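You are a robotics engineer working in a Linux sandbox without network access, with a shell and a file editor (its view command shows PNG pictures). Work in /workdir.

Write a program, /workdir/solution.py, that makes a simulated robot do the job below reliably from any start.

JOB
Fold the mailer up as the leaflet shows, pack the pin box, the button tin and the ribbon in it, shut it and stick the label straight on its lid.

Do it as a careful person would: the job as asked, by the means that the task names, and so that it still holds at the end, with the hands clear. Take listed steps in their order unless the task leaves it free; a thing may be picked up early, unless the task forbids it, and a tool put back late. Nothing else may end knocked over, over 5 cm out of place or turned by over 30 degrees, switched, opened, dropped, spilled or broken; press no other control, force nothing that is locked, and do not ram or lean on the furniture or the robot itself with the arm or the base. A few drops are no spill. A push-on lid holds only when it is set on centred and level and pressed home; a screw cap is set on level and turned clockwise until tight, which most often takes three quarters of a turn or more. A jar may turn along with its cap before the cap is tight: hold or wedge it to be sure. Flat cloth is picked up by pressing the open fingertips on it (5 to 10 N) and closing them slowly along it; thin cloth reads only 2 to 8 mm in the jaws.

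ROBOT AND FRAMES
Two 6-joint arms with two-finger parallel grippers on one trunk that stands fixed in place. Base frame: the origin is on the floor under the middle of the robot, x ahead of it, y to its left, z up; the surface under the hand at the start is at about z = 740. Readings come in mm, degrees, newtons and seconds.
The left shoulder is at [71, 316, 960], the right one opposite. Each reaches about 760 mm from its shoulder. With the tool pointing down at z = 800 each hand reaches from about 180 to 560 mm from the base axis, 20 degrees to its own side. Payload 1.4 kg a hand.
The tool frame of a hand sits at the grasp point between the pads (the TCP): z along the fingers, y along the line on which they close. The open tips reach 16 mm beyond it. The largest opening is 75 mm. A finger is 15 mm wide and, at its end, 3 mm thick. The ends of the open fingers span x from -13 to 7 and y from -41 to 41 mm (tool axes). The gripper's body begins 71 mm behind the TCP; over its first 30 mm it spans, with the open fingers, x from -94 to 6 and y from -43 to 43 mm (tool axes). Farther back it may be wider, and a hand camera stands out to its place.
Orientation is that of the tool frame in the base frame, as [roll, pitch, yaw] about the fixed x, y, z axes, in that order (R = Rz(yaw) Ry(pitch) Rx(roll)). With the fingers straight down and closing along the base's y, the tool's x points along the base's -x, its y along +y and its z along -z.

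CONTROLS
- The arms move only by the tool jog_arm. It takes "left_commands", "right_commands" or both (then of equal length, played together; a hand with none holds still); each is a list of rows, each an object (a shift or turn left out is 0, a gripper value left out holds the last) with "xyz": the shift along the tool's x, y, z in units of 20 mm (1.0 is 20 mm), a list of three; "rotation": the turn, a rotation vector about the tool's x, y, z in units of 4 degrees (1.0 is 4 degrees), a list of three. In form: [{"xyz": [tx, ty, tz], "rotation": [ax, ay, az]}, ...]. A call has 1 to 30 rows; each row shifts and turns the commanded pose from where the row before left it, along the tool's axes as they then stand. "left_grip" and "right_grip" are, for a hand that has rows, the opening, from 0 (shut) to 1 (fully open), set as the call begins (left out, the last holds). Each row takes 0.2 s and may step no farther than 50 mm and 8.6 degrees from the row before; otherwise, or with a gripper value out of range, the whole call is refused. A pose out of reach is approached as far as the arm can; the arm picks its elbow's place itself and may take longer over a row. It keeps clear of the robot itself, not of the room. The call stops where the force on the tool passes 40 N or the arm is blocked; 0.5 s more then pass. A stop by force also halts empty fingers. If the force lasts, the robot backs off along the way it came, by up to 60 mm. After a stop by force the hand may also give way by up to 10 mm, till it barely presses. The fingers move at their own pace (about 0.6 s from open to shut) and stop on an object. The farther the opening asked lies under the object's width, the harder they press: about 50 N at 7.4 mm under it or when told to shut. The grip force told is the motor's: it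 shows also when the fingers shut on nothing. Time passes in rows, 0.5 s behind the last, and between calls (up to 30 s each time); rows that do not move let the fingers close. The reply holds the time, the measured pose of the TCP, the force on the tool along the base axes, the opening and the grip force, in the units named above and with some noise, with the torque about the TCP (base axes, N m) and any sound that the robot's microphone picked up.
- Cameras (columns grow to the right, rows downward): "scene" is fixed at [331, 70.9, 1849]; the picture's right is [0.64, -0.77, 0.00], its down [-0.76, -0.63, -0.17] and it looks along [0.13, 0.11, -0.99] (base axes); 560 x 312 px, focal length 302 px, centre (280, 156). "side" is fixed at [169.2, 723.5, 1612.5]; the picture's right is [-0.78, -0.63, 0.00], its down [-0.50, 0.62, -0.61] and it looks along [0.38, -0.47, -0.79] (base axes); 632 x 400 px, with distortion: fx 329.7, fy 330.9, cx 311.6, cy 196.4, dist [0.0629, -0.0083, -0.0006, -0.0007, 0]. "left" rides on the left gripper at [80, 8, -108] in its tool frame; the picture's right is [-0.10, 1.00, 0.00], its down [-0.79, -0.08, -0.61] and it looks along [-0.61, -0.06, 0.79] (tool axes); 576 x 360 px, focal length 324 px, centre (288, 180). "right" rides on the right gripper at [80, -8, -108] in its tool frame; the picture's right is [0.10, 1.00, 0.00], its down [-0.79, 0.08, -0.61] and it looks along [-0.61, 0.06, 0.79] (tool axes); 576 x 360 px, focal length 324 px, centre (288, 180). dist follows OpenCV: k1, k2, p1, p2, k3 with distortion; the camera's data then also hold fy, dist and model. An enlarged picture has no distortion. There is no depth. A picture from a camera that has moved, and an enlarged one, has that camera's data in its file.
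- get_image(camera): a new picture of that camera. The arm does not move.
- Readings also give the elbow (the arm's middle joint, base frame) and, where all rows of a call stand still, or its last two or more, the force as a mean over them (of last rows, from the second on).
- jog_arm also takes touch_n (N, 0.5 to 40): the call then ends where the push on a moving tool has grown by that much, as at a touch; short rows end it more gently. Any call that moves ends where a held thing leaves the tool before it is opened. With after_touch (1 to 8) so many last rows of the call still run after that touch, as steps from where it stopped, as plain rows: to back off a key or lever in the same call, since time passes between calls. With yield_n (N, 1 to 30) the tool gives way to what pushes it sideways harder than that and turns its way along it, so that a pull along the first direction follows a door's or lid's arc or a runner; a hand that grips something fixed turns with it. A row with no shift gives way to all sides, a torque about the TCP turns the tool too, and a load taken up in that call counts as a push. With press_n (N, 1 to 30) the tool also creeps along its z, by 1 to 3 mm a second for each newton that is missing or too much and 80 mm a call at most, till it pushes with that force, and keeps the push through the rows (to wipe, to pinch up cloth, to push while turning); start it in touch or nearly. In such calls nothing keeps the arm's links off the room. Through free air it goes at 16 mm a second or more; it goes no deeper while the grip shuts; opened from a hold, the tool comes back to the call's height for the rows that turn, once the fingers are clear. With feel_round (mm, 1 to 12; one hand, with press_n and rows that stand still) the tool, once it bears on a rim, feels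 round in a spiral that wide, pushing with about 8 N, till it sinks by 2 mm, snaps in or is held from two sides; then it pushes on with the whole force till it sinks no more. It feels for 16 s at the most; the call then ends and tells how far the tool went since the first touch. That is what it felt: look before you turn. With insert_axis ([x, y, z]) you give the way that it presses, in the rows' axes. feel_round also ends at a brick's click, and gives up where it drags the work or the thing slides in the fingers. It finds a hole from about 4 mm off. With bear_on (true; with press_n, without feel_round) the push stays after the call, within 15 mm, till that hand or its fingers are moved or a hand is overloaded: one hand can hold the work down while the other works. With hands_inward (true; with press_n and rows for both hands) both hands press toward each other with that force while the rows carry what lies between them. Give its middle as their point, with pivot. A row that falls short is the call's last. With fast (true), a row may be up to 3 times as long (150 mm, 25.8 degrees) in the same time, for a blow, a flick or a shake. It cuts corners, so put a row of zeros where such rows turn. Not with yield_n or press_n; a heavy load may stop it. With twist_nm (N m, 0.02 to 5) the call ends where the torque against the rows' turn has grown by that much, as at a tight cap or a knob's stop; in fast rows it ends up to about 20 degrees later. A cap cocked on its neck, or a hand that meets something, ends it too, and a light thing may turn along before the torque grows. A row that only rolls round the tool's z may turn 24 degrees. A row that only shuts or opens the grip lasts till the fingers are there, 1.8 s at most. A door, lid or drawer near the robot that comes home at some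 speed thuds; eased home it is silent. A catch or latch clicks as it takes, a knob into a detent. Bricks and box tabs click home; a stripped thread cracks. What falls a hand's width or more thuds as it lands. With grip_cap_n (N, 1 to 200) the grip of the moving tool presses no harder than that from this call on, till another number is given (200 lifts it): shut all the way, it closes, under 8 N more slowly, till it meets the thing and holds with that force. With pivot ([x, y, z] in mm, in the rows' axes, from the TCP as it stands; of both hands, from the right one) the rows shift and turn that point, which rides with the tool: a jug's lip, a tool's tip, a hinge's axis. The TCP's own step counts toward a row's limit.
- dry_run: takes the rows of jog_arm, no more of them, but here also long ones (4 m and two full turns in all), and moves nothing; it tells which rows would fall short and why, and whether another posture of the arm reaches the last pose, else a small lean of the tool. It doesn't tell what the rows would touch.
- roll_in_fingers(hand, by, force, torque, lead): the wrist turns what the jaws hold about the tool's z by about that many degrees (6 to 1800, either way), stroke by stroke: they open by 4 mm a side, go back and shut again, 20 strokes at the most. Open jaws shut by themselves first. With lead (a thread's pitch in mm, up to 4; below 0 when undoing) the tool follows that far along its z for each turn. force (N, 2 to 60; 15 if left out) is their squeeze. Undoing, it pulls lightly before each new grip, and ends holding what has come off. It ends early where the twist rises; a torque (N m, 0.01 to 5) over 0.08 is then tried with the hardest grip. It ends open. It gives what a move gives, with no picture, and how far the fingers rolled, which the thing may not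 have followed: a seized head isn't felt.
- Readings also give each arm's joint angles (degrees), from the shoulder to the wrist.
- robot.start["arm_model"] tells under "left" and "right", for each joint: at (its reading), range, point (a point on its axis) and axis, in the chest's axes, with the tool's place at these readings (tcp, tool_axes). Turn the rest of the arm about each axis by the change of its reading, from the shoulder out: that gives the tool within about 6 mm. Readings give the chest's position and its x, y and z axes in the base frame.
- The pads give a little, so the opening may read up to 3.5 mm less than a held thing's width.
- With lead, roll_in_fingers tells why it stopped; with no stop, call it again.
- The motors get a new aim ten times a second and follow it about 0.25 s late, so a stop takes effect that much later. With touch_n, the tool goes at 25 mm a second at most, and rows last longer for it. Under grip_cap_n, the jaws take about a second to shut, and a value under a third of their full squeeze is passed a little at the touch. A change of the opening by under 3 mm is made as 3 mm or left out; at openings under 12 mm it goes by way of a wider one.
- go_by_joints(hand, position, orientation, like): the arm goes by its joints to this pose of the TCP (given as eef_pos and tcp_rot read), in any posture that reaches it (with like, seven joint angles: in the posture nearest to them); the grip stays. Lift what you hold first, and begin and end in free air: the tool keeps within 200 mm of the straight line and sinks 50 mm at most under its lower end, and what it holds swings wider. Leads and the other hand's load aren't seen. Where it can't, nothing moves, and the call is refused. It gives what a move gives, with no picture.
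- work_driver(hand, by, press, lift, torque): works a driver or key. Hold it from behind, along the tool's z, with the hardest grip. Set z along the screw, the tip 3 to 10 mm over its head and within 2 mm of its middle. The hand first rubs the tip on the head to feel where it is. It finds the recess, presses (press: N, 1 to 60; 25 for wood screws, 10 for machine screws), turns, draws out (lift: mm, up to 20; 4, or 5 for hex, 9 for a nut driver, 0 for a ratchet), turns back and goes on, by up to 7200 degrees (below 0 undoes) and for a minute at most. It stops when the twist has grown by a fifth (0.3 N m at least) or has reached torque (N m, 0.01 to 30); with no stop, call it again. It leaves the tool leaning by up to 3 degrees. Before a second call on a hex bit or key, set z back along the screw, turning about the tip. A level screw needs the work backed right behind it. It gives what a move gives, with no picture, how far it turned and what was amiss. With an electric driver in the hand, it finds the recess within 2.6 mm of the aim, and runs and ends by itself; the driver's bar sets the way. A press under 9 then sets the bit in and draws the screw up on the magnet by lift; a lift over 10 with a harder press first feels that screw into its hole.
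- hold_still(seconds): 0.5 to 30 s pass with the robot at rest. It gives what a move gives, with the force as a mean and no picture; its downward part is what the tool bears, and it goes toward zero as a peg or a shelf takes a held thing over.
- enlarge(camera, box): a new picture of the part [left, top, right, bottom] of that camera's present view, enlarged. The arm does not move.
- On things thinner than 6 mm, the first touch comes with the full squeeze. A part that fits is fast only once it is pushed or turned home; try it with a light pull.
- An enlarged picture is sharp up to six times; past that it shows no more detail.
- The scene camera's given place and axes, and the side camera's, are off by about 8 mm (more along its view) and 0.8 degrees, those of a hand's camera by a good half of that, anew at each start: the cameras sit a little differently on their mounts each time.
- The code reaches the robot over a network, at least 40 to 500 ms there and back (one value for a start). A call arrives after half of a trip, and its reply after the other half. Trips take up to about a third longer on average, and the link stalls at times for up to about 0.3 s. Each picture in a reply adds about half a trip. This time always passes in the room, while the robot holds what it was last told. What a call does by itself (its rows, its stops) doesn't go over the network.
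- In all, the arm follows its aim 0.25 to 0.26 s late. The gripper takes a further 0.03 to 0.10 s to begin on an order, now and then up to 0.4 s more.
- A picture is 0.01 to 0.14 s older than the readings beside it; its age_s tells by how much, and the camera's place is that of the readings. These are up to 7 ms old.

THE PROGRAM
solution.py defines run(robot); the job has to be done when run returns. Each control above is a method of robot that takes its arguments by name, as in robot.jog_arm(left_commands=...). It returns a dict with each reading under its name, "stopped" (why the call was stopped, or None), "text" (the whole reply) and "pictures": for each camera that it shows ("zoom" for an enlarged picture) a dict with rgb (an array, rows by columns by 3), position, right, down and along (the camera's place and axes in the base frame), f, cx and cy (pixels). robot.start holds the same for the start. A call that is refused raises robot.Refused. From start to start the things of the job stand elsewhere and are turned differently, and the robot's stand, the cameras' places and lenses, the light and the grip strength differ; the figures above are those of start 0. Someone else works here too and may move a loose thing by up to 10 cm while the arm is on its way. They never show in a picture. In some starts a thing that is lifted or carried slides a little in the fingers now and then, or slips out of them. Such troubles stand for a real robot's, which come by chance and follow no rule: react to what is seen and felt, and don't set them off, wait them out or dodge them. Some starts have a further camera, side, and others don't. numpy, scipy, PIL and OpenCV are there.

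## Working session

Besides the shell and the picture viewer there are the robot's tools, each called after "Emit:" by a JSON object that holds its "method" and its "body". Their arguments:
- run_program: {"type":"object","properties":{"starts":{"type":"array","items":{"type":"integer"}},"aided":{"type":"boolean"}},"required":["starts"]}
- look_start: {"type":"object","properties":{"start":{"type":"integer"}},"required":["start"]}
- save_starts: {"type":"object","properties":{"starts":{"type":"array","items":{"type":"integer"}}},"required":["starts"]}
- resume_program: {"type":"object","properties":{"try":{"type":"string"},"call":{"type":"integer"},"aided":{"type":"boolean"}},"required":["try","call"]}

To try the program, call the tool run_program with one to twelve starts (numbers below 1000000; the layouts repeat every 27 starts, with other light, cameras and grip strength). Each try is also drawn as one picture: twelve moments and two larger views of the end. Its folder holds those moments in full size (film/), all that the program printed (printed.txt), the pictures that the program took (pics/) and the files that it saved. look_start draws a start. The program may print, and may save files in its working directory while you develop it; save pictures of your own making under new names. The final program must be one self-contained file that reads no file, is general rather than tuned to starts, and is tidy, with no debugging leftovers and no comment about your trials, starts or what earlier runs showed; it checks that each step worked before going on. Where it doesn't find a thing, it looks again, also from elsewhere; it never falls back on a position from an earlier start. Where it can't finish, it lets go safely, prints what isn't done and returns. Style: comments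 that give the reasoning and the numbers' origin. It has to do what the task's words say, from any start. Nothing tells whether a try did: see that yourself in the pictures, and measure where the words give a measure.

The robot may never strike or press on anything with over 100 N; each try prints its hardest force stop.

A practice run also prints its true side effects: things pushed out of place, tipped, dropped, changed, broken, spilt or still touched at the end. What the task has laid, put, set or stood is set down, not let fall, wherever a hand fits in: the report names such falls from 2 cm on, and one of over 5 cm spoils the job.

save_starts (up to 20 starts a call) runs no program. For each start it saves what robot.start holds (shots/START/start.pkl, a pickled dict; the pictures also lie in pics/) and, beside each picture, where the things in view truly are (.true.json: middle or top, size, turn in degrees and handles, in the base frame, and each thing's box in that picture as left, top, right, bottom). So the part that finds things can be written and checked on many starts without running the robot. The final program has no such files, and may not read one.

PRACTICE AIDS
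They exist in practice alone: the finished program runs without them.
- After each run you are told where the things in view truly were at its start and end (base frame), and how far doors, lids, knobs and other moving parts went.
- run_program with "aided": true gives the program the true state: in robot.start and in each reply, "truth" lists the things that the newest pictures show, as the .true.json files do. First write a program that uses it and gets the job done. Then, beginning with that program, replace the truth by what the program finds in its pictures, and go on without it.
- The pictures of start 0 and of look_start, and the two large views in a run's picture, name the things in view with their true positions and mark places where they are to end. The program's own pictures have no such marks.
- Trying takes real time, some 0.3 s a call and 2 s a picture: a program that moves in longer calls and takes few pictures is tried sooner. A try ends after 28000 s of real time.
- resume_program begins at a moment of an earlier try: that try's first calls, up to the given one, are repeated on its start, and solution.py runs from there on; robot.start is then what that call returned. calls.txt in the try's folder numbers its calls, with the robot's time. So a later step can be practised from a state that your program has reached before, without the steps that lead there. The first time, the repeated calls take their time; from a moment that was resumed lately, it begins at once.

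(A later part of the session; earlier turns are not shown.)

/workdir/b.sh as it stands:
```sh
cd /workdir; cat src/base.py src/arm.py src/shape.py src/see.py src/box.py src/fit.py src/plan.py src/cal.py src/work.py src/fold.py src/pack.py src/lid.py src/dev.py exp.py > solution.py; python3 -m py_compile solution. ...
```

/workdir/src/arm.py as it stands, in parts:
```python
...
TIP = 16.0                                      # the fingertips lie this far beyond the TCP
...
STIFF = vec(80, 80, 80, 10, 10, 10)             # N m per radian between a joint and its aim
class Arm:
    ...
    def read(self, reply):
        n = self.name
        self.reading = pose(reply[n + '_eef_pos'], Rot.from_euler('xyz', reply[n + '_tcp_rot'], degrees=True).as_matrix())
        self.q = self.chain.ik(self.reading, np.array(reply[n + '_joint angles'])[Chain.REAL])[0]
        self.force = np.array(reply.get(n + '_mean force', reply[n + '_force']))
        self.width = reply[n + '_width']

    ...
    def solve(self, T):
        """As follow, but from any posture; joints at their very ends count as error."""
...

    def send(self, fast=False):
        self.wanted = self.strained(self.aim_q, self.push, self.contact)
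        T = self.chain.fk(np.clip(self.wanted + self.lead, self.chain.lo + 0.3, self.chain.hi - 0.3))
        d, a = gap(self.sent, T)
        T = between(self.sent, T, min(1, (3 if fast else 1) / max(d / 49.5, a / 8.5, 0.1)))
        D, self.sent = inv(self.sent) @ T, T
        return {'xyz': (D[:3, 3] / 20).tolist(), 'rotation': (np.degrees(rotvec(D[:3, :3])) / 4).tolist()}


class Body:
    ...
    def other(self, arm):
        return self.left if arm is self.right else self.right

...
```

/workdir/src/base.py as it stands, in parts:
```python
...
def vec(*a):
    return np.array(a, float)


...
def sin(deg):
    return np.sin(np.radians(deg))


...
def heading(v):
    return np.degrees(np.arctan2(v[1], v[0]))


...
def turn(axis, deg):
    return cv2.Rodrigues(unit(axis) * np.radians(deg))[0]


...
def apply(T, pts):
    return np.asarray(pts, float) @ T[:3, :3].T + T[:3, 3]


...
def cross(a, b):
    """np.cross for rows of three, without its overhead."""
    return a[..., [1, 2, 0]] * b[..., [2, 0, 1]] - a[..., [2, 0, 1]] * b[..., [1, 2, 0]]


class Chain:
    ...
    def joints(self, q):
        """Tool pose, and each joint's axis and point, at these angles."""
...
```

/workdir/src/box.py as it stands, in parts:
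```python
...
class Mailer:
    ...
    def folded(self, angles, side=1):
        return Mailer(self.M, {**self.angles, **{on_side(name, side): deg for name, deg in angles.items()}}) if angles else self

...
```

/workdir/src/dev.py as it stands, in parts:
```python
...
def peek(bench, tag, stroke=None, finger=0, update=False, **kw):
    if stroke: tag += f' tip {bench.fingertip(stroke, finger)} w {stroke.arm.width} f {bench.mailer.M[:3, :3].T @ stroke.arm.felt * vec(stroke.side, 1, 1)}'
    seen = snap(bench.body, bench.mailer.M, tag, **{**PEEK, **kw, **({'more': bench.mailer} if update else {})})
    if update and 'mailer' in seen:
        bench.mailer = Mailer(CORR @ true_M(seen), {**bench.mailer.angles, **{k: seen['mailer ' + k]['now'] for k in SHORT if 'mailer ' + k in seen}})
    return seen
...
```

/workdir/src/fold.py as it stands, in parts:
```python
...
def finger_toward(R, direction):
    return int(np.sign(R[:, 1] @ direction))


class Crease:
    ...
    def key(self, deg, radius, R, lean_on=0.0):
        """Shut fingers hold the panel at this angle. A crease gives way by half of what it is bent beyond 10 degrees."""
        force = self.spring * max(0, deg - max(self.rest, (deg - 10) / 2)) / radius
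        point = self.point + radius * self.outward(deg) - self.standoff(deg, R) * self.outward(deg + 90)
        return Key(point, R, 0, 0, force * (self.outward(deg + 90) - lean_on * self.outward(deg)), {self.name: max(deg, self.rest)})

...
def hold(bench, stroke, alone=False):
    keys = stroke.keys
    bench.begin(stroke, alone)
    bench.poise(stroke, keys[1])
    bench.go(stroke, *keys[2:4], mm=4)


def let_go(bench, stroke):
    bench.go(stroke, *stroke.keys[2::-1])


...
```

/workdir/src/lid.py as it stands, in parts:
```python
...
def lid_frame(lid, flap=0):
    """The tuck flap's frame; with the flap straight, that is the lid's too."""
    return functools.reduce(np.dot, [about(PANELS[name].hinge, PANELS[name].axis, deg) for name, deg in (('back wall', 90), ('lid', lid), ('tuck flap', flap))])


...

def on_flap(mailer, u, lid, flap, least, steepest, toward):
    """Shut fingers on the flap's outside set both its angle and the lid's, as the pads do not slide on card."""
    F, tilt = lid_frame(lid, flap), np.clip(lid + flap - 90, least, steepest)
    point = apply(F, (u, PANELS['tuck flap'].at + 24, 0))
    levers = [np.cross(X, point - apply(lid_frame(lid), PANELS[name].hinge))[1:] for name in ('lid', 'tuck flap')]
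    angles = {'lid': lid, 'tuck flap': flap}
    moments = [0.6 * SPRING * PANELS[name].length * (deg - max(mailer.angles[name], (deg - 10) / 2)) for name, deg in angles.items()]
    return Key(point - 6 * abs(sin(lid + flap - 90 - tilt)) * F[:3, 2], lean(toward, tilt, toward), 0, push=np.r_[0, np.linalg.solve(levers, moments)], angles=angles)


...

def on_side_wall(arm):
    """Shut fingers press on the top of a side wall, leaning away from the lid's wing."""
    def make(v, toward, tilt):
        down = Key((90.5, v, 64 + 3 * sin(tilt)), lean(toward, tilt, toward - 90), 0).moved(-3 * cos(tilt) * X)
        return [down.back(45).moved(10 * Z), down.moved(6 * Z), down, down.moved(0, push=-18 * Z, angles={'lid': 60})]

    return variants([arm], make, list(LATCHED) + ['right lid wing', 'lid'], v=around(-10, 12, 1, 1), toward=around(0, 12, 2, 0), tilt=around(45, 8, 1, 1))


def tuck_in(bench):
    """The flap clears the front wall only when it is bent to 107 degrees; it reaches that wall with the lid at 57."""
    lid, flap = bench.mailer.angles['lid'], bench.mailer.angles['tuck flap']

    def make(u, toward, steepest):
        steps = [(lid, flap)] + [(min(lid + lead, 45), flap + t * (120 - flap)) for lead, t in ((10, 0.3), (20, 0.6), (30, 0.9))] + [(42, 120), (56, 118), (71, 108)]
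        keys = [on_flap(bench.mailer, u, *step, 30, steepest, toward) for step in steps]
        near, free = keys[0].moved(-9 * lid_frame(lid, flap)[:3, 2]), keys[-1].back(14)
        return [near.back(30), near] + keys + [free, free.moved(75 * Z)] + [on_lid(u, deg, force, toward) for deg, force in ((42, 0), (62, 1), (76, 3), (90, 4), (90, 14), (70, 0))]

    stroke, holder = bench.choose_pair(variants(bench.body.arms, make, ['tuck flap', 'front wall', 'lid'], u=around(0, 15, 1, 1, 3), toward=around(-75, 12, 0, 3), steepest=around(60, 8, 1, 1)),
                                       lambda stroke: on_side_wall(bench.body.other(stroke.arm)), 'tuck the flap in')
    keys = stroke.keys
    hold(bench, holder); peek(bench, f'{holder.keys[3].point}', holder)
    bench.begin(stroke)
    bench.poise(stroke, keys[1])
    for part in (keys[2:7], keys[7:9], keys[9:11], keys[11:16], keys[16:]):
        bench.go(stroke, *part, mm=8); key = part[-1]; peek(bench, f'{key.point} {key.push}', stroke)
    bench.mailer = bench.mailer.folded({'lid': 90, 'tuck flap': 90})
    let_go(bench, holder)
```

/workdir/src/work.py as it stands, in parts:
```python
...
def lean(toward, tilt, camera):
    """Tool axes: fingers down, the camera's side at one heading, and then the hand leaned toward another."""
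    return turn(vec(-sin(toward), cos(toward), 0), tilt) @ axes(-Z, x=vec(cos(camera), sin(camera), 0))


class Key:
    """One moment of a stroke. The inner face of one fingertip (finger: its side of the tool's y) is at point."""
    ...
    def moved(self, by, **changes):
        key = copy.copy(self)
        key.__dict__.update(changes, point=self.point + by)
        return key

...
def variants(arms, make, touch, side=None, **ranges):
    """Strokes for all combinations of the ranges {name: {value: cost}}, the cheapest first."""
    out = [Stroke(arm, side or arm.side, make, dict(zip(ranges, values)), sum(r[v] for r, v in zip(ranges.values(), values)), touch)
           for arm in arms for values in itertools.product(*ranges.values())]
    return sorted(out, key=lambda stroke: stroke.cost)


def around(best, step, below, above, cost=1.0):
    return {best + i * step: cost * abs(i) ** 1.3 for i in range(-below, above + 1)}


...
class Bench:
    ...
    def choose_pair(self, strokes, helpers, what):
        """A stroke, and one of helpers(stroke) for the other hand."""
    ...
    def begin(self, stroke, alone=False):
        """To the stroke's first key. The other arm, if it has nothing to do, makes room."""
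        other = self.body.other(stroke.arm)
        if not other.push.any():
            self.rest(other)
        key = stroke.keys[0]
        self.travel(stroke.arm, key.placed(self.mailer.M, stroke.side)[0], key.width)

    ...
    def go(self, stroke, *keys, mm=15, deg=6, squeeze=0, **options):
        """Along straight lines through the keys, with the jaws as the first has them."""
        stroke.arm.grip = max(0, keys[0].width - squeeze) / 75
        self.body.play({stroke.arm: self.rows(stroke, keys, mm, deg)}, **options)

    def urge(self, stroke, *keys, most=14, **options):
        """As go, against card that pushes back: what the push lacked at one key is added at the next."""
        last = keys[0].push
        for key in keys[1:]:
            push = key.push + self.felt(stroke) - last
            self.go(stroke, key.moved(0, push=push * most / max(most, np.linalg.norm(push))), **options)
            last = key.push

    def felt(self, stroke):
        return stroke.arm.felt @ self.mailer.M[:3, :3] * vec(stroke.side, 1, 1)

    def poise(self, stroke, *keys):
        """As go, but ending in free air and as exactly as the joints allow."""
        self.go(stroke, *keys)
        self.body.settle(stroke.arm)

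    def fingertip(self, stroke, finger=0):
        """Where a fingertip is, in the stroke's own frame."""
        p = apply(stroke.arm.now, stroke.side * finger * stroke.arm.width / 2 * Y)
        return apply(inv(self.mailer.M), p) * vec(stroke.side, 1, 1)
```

View /workdir/m1.png

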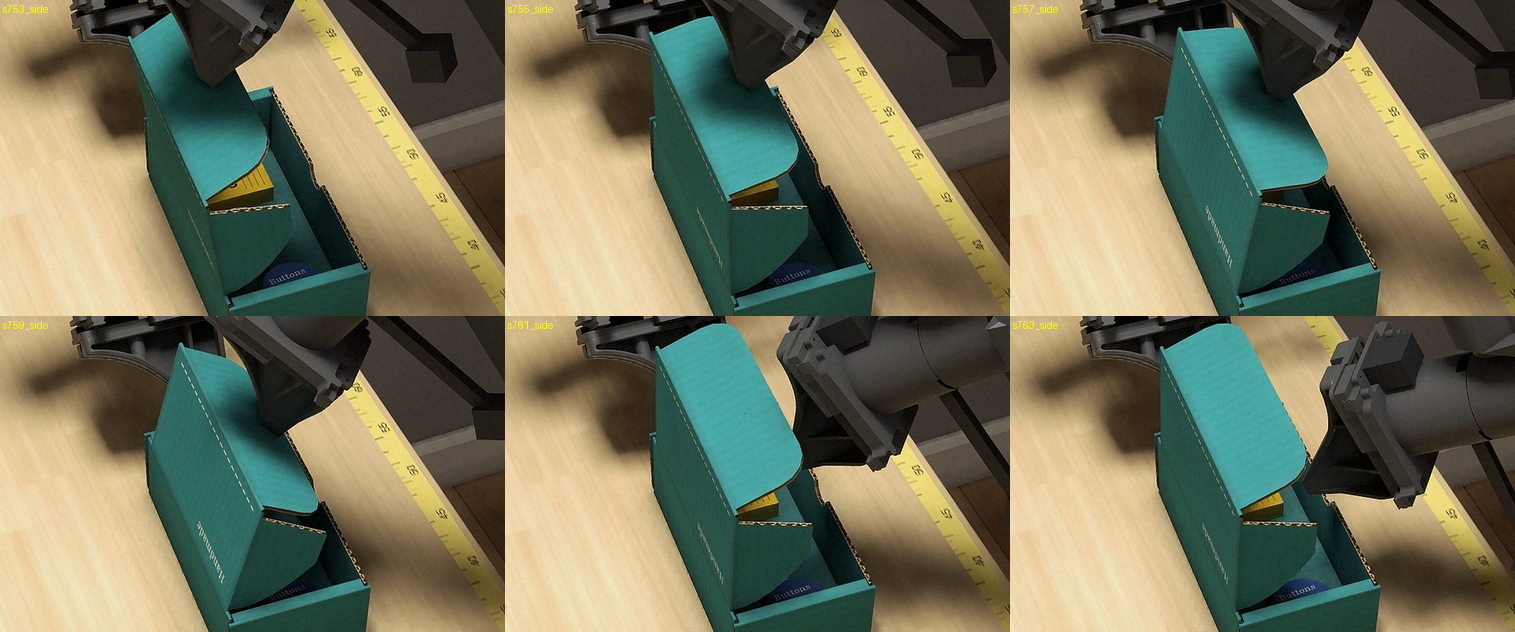

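```bash
cd /workdir
python3 - <<'E'
p='src/lid.py'; s=open(p).read()
a=s.index("def on_flap"); b=s.index("def on_side_wall"); c=s.index("def tuck_in")
s=s[:a]+s[b:c]+'''def astride(lid, flap, u, pitch, force=0, level=None):
    """One fingertip lies on the lid, 22 mm from the flap's crease, and the other 38 mm out on the flap; or, with
    level, the jaws are level and that wide, and only the first touches."""
    A, B = lid_frame(lid), lid_frame(lid, flap)
    a, b = apply(A, (u, 183, 0)), apply(B, (u, 243, 0))
    roll = turn(X, 0 if level else heading((a - b)[1:]))
    R = roll @ lean(0, pitch, 0)
    push = (force + np.clip(lid / 30, 0, 3)) * A[:3, 2] + (0 if level else max(0, flap - 70) / 18) * B[:3, 2]
    return Key(a + 6 * sin(pitch) * roll[:, 2], R, level or np.linalg.norm(a - b), finger_toward(R, roll[:, 1]), push, {'lid': lid, 'tuck flap': flap})


def tuck_in(bench):
    """One finger brings the lid down while the other bends the flap in. The flap clears the front wall only when it is
    bent to 107 degrees, and reaches that wall with the lid at 57."""
    lid, flap = bench.mailer.angles['lid'], bench.mailer.angles['tuck flap']

    def make(**how):
        behind = astride(lid, flap, level=70, **how).moved(10 * Y, push=0 * Z)
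        keys = [behind.moved(75 * Z), behind] + [astride(deg, flap, level=70, **how) for deg in np.linspace(lid, 44, 3)]
        keys += [astride(44, deg, **how) for deg in np.linspace(flap, 122, 5)]
        keys += [astride(*step, **how) for step in ((53, 122), (63, 122))]
        keys += [astride(deg, 180 - deg, force=force, level=40, **how) for deg, force in ((70, 1), (80, 2), (90, 2), (90, 12))]
        return keys + [keys[-1].moved(z * Z, push=0 * Z) for z in (0, 45)]

    stroke, holder = bench.choose_pair(variants(bench.body.arms, make, ['tuck flap', 'front wall', 'lid'], u=around(0, 20, 0, 2), pitch=around(30, 8, 2, 2)),
                                       lambda stroke: on_side_wall(bench.body.other(stroke.arm)), 'shut the lid')
    keys = stroke.keys
    hold(bench, holder)
    bench.begin(stroke)
    bench.poise(stroke, keys[1])
    for part in [keys[2:4]] + [[key] for key in keys[4:]]:
        bench.go(stroke, *part, mm=8); key = part[-1]; peek(bench, f'{key.point} {key.push}', stroke, key.finger)
    bench.mailer = bench.mailer.folded({'lid': 90, 'tuck flap': 90})
    let_go(bench, holder)
'''
open(p,'w').write(s)
E
sh b.sh && python3 dry.py
```

```text
  * shut the lid left {'u': 0, 'pitch': 30} {}
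  * shut the lid right {'v': -10, 'toward': 0, 'tilt': 45} {}
dry ok 0.7 s
```

Emit:
{"method": "resume_program", "body": {"try": "068_start2", "call": 734, "aided": true}}

```text
start 2: the program ran to its end; ended at 1476 s after 59 calls; force stops 0; side effects: none; picture: runs/070_start2/film.png
truly, at the start (base frame, mm): mailer middle [342.0, -5.0, 741.0], turned -86.0 degrees; pin box middle [394.0, 351.0, 756.0], turned 142.0 degrees; mailer inside top [346.0, -5.0, 743.0], turned -86.0 degrees; button tin middle [448.0, 407.0, 756.0], turned 124.0 degrees; ribbon middle [339.0, 294.0, 756.0], turned 156.0 degrees; label middle [576.0, -270.0, 815.0], turned -113.0 degrees; mailer front wall middle [263.0, -11.0, 741.0], turned to 0.0 degrees (shut 90.0, open 0.0); mailer right front ear middle [273.0, -122.0, 741.0], turned to -0.0 degrees (shut 90.0, open 0.0); mailer right outer wall middle [351.0, -129.0, 741.0], turned to -0.0 degrees (shut 90.0, open 0.0); mailer left front ear middle [256.0, 100.0, 741.0], turned to -0.0 degrees (shut 90.0, open 0.0); mailer back wall middle [422.0, 1.0, 741.0], turned to -0.0 degrees (shut 90.0, open 0.0); mailer right wall top middle [354.0, -162.0, 741.0], turned to -0.0 degrees (shut 90.0, open 0.0); mailer left outer wall middle [333.0, 119.0, 741.0], turned to -0.0 degrees (shut 90.0, open 0.0); mailer right back ear middle [428.0, -110.0, 741.0], turned to 0.0 degrees (shut 90.0, open 0.0); mailer right inner wall middle [356.0, -195.0, 741.0], turned to -0.0 degrees (shut 90.0, open 0.0); mailer left wall top middle [330.0, 153.0, 741.0], turned to -0.0 degrees (shut 90.0, open 0.0)
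truly, at the end (base frame, mm): mailer middle [369.0, 31.0, 741.0], turned -86.0 degrees; pin box middle [368.0, -25.0, 751.0], turned -176.0 degrees; button tin middle [349.0, 87.0, 751.0], turned -168.0 degrees; ribbon middle [374.0, 29.0, 751.0], turned 103.0 degrees; label middle [576.0, -270.0, 815.0], turned -113.0 degrees; parts board middle [394.0, 350.0, 744.0], turned 136.0 degrees; mailer left lid wing middle [378.0, 114.0, 841.0], turned to 89.0 degrees (shut 90.0, open 0.0); mailer left wall top middle [364.0, 121.0, 803.0], turned to 82.4 degrees (shut 90.0, open 0.0); mailer left outer wall middle [364.0, 124.0, 772.0], turned to 89.6 degrees (shut 90.0, open 0.0); mailer tuck flap middle [363.0, 30.0, 887.0], turned to 83.3 degrees (shut 90.0, open 0.0); mailer lid middle [404.0, 33.0, 848.0], turned to 17.8 degrees (shut 90.0, open 0.0); mailer front wall middle [320.0, 28.0, 772.0], turned to 90.0 degrees (shut 90.0, open 0.0); mailer right inner wall middle [375.0, -56.0, 772.0], turned to 85.6 degrees (shut 90.0, open 0.0)
truly, parts that move: mailer front wall turns from 90 (shut) to 0 (open) degrees: 0 at the start, 0 to 90 on the way, 90 at the end; mailer right front ear turns from 90 (shut) to 0 (open) degrees: -0 at the start, -0 to -0 on the way, -0 at the end; mailer right outer wall turns from 90 (shut) to 0 (open) degrees: -0 at the start, -0 to 90.4 on the way, 89.6 at the end; mailer left front ear turns from 90 (shut) to 0 (open) degrees: -0 at the start, -0 to -0 on the way, -0 at the end; mailer back wall turns from 90 (shut) to 0 (open) degrees: -0 at the start, -0 to 91.3 on the way, 90 at the end; mailer right wall top turns from 90 (shut) to 0 (open) degrees: -0 at the start, -0 to 95.1 on the way, 93.8 at the end; mailer left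 outer wall turns from 90 (shut) to 0 (open) degrees: -0 at the start, -0 to 89.6 on the way, 89.6 at the end; mailer right back ear turns from 90 (shut) to 0 (open) degrees: 0 at the start, 0 to 0 on the way, 0 at the end
  * shut the lid left {'u': 0, 'pitch': 30} {}
  * shut the lid right {'v': -10, 'toward': 0, 'tilt': 45} {}
[753] [  0.   26.2 134.9] [ 0.  -0.6 -0.2] tip [  2.1  35.4 135.6] w 70.0 f [-0.4 -1.5 -0.3]: LID=9 T=68 rw=92 lw=89 | M 0.3 0.1 0.4 
[755] [  0.   -0.6 119.1] [ 0.  -1.1 -1. ] tip [  0.3  17.5 129.4] w 70.3 f [-1.6 -2.1 -3.6]: LID=25 T=68 rw=92 lw=89 | M 0.2 0.1 0.4 
[757] [  0.   -0.5 119.1] [ 0.  -1.1 -1. ] tip [  1.8  32.8 134.8] w 55.8 f [-1.9 -4.6 -2.9]: LID=5 T=93 rw=92 lw=89 | M 0.7 -7.0 2.8 
[759] [  0.  -1. 119.] [ 0.  -0.7 -1.6] tip [  1.2  27.  134.8] w 54.8 f [-1.4 -3.2 -3.4]: LID=10 T=95 rw=92 lw=89 | M 0.6 -7.0 2.8 
[761] [  0.   -1.5 118.9] [ 0.   0.  -1.9] tip [  0.8  18.8 133.1] w 54.8 f [-1.3 -1.1 -4.1]: LID=17 T=96 rw=92 lw=89 | M 0.6 -7.0 2.8 
[763] [  0.   -2.  118.7] [ 0.   0.8 -2. ] tip [  1.   15.4 131.8] w 54.8 f [-0.5 -0.4 -2.8]: LID=21 T=102 rw=92 lw=89 | M 0.6 -7.0 2.8 
[765] [  0.   -2.5 118.4] [ 0.   1.7 -1.7] tip [  1.3  13.8 131.2] w 54.5 f [ 0.2 -0.5 -1.5]: LID=25 T=109 rw=92 lw=89 | M 0.7 -7.0 2.8 
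[767] [  0.  -10.6 109.6] [ 0.   1.8 -1.7] tip [  0.8   5.9 128.5] w 54.5 f [-0.1 -0.6 -1.4]: LID=32 T=112 rw=92 lw=89 | M 0.7 -7.0 2.8 
[769] [  0.  -17.9  98.6] [ 0.   1.9 -1.6] tip [  1.   -4.5 121.3] w 54.5 f [-1.2  1.5 -3.4]: LID=42 T=112 rw=92 lw=89 | M 0.6 -7.0 2.8 
[771] [  0.  -19.1  91.9] [ 0.  -1.1 -3.1] tip [  1.1  32.2 136. ] w 55.1 f [ -6.4  -2.  -14. ]: LID=12 T=95 rw=92 lw=89 | M 0.7 -7.0 2.8 
[773] [  0.  -22.6  79.7] [ 0.  -0.8 -4.6] tip [  0.1  32.5 136. ] w 54.8 f [ -8.5   0.5 -19.7]: LID=13 T=96 rw=92 lw=89 | M 0.8 -7.0 2.8 
[775] [  0. -24.  67.] [ 0. -0. -5.] tip [  0.9  33.9 125.1] w 54.5 f [ -9.3   2.1 -21.5]: LID=13 T=131 rw=92 lw=89 | M 0.8 -7.0 2.8 
[777] [  0. -24.  67.] [  0.  -0. -15.] tip [-0.2 29.9 93.1] w 40.9 f [ -2.6  -4.  -17.3]: LID=17 T=138 rw=92 lw=89 | M 1.1 -7.6 3.2 
[779] [  0. -24.  67.] [0. 0. 0.] tip [ 0.  31.2 92.3] w 40.6 f [-2.4 -6.6 -2.2]: LID=17 T=138 rw=92 lw=89 | M 1.1 -7.6 3.2 
[781] [  0. -24. 112.] [0. 0. 0.] tip [  6.7  -6.2 108.5] w 40.3 f [-0.  -4.1  3.6]: LID=25 T=143 rw=92 lw=89 | M 1.9 -35.0 18.5 tilt 4 
   (782) stopped in row 7 (left hand): the held thing left the tool; the commanded pose is now the measured one
<792> at [390.   7.] -86 err 22.4 18.1 0.1 tip 4 | LID=90(18) T=86(83) rw=93 lw=91
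SAVED shut call 793
```

```bash
cd /workdir
python3 - <<'E'
p='src/arm.py'; s=open(p).read()
s=s.replace('''    def send(self, fast=False):''','''    def force_for(self, shift):
        """By how much the push has to grow to shift a free fingertip that far."""
        T, ax, pt = self.chain.joints(self.q)
        J = cross(ax, apply(T, TIP * Z + self.contact) - pt)
        return np.linalg.solve(J.T / STIFF @ J / 1000, shift)

    def send(self, fast=False):''')
open(p,'w').write(s)
p='src/work.py'; s=open(p).read()
a=s.index("    def urge("); b=s.index("    def felt(")
s=s[:a]+'''    def insist(self, stroke, *keys, within=3, **options):
        """As go, against card that pushes back: at each key the push grows till the fingertip is there. True if it is."""
        extra = np.zeros(3)
        for key in keys:
            for _ in range(6):
                self.go(stroke, *[key.moved(0, push=key.push + extra)] * 2, mm=8, **options)
                frame = self.mailer.M[:3, :3] * vec(stroke.side, 1, 1)
                miss = (key.point - self.fingertip(stroke, key.finger)) * vec(0, 1, 1)
                if np.linalg.norm(miss) < within:
                    break
                extra += 0.8 * stroke.arm.force_for(frame @ miss) @ frame
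                extra /= max(1, np.linalg.norm(extra) / 8)
            peek(self, f'{_} {key.point} {key.push + extra}', stroke, key.finger)
            if np.linalg.norm(miss) > 3 * within:
                return False
        return True

'''+s[b:]
open(p,'w').write(s)
p='src/lid.py'; s=open(p).read()
s=s.replace("np.clip(lid / 30, 0, 3)","np.clip(lid / 8, 0, 3)")
s=s.replace('''    for part in [keys[2:4]] + [[key] for key in keys[4:]]:
''','''    bench.go(stroke, *keys[2:4], mm=8)
    for part in [[key] for key in keys[12:]] if bench.insist(stroke, *keys[4:12], grip_cap_n=10) else [[keys[0]]]:
''')
open(p,'w').write(s)
E
sh b.sh && python3 dry.py
```

```text
  * shut the lid left {'u': 0, 'pitch': 30} {}
  * shut the lid right {'v': -10, 'toward': 0, 'tilt': 45} {}
dry ok 0.7 s
```

Emit:
{"method": "resume_program", "body": {"try": "068_start2", "call": 734, "aided": true}}

```text
start 2: the program ran to its end; ended at 1493 s after 66 calls; force stops 0; side effects: none; picture: runs/071_start2/film.png
truly, at the start (base frame, mm): mailer middle [342.0, -5.0, 741.0], turned -86.0 degrees; pin box middle [394.0, 351.0, 756.0], turned 142.0 degrees; mailer inside top [346.0, -5.0, 743.0], turned -86.0 degrees; button tin middle [448.0, 407.0, 756.0], turned 124.0 degrees; ribbon middle [339.0, 294.0, 756.0], turned 156.0 degrees; label middle [576.0, -270.0, 815.0], turned -113.0 degrees; mailer front wall middle [263.0, -11.0, 741.0], turned to 0.0 degrees (shut 90.0, open 0.0); mailer right front ear middle [273.0, -122.0, 741.0], turned to -0.0 degrees (shut 90.0, open 0.0); mailer right outer wall middle [351.0, -129.0, 741.0], turned to -0.0 degrees (shut 90.0, open 0.0); mailer left front ear middle [256.0, 100.0, 741.0], turned to -0.0 degrees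 (shut 90.0, open 0.0); mailer back wall middle [422.0, 1.0, 741.0], turned to -0.0 degrees (shut 90.0, open 0.0); mailer right wall top middle [354.0, -162.0, 741.0], turned to -0.0 degrees (shut 90.0, open 0.0); mailer left outer wall middle [333.0, 119.0, 741.0], turned to -0.0 degrees (shut 90.0, open 0.0); mailer right back ear middle [428.0, -110.0, 741.0], turned to 0.0 degrees (shut 90.0, open 0.0); mailer right inner wall middle [356.0, -195.0, 741.0], turned to -0.0 degrees (shut 90.0, open 0.0); mailer left wall top middle [330.0, 153.0, 741.0], turned to -0.0 degrees (shut 90.0, open 0.0)
truly, at the end (base frame, mm): mailer middle [386.0, -14.0, 742.0], turned -86.0 degrees; pin box middle [387.0, -68.0, 751.0], turned -176.0 degrees; button tin middle [371.0, 42.0, 751.0], turned -170.0 degrees; ribbon middle [392.0, -15.0, 751.0], turned 102.0 degrees; label middle [576.0, -270.0, 815.0], turned -113.0 degrees; parts board middle [394.0, 350.0, 744.0], turned 136.0 degrees; mailer left lid wing middle [392.0, 69.0, 838.0], turned to 89.2 degrees (shut 90.0, open 0.0); mailer left wall top middle [380.0, 76.0, 803.0], turned to 82.5 degrees (shut 90.0, open 0.0); mailer right outer wall middle [393.0, -107.0, 772.0], turned to 89.6 degrees (shut 90.0, open 0.0); mailer right inner wall middle [393.0, -101.0, 772.0], turned to 85.4 degrees (shut 90.0, open 0.0); mailer left outer wall middle [379.0, 79.0, 772.0], turned to 89.6 degrees (shut 90.0, open 0.0); mailer tuck flap middle [374.0, -15.0, 897.0], turned to 54.3 degrees (shut 90.0, open 0.0)
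truly, parts that move: mailer front wall turns from 90 (shut) to 0 (open) degrees: 0 at the start, 0 to 91.3 on the way, 89.4 at the end; mailer right front ear turns from 90 (shut) to 0 (open) degrees: -0 at the start, -0 to -0 on the way, -0 at the end; mailer right outer wall turns from 90 (shut) to 0 (open) degrees: -0 at the start, -0 to 89.7 on the way, 89.6 at the end; mailer left front ear turns from 90 (shut) to 0 (open) degrees: -0 at the start, -0 to -0 on the way, -0 at the end; mailer back wall turns from 90 (shut) to 0 (open) degrees: -0 at the start, -0 to 91.3 on the way, 89.3 at the end; mailer right wall top turns from 90 (shut) to 0 (open) degrees: -0 at the start, -0 to 95 on the way, 94.9 at the end; mailer left outer wall turns from 90 (shut) to 0 (open) degrees: -0 at the start, -0 to 89.6 on the way, 89.6 at the end; mailer right back ear turns from 90 (shut) to 0 (open) degrees: 0 at the start, 0 to 0 on the way, 0 at the end
  * shut the lid left {'u': 0, 'pitch': 30} {}
  * shut the lid right {'v': -10, 'toward': 0, 'tilt': 45} {}
[754] 5 [  0.   -0.6 119.1] [-0.5 -7.1 -1.9] tip [  2.    3.6 120.6] w 71.9 f [-0.7 -7.5 -1.6]: LID=37 T=60 rw=92 lw=89 | M 0.0 -2.0 1.6 
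[758] 2 [  0.   -0.5 119.1] [-1.1 -7.3 -3.3] tip [  1.    0.6 121.3] w 72.9 f [-1.9 -6.  -4.9]: LID=38 T=50 rw=92 lw=89 | M 0.0 -2.5 1.8 
[765] 5 [  0.  -1. 119.] [ 0.  -2.8 -2.5] tip [ -1.8  -6.8 117. ] w 71.9 f [ 0.1 -1.2 -3.3]: LID=45 T=50 rw=92 lw=89 | M -0.1 -2.5 1.7 
[767] 0 [  0.   -1.5 118.9] [ 0.  -2.2 -2.9] tip [ -0.5  -2.  118.4] w 67.7 f [-0.9  0.5 -4.9]: LID=41 T=71 rw=92 lw=89 | M -0.1 -2.6 1.7 
[773] 4 [  0.   -2.  118.7] [ 2.2 -6.5  1.2] tip [ -1.3   0.4 119.6] w 60.7 f [ 1.4 -4.4 -0.8]: LID=38 T=91 rw=92 lw=89 | M -0.1 -3.7 2.3 
[775] 0 [  0.   -2.5 118.4] [ 2.2 -5.6  1.5] tip [  0.4  -3.4 118.4] w 56.8 f [ 0.3 -1.  -2. ]: LID=40 T=96 rw=92 lw=89 | M -0.2 -3.9 2.4 
[782] 5 [  0.  -10.6 109.6] [-1.3 -0.7 -4.2] tip [ -0.5  -9.7 112.6] w 56.1 f [-2.1  2.5 -6. ]: LID=47 T=99 rw=92 lw=89 | M -0.2 -3.9 2.4 
[789] 5 [  0.  -17.9  98.6] [-3.7  3.1 -9.4] tip [ -0.9 -12.2 111.7] w 55.1 f [ -4.7   4.5 -10.8]: LID=51 T=105 rw=92 lw=89 | M -0.2 -3.9 2.4 
[791] [  0.   67.1 213.1] [0. 0. 0.] tip [  0.3  68.4 210.5] w 70.3 f [ 0.2 -0.2  0.5]: LID=23 T=54 rw=92 lw=89 | M -0.1 -4.0 2.4 
<799> at [390. -16.] -86 err -0.5 2.4 0.3 tip -0 | LID=88(23) T=85(54) rw=93 lw=91
SAVED shut call 800
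```

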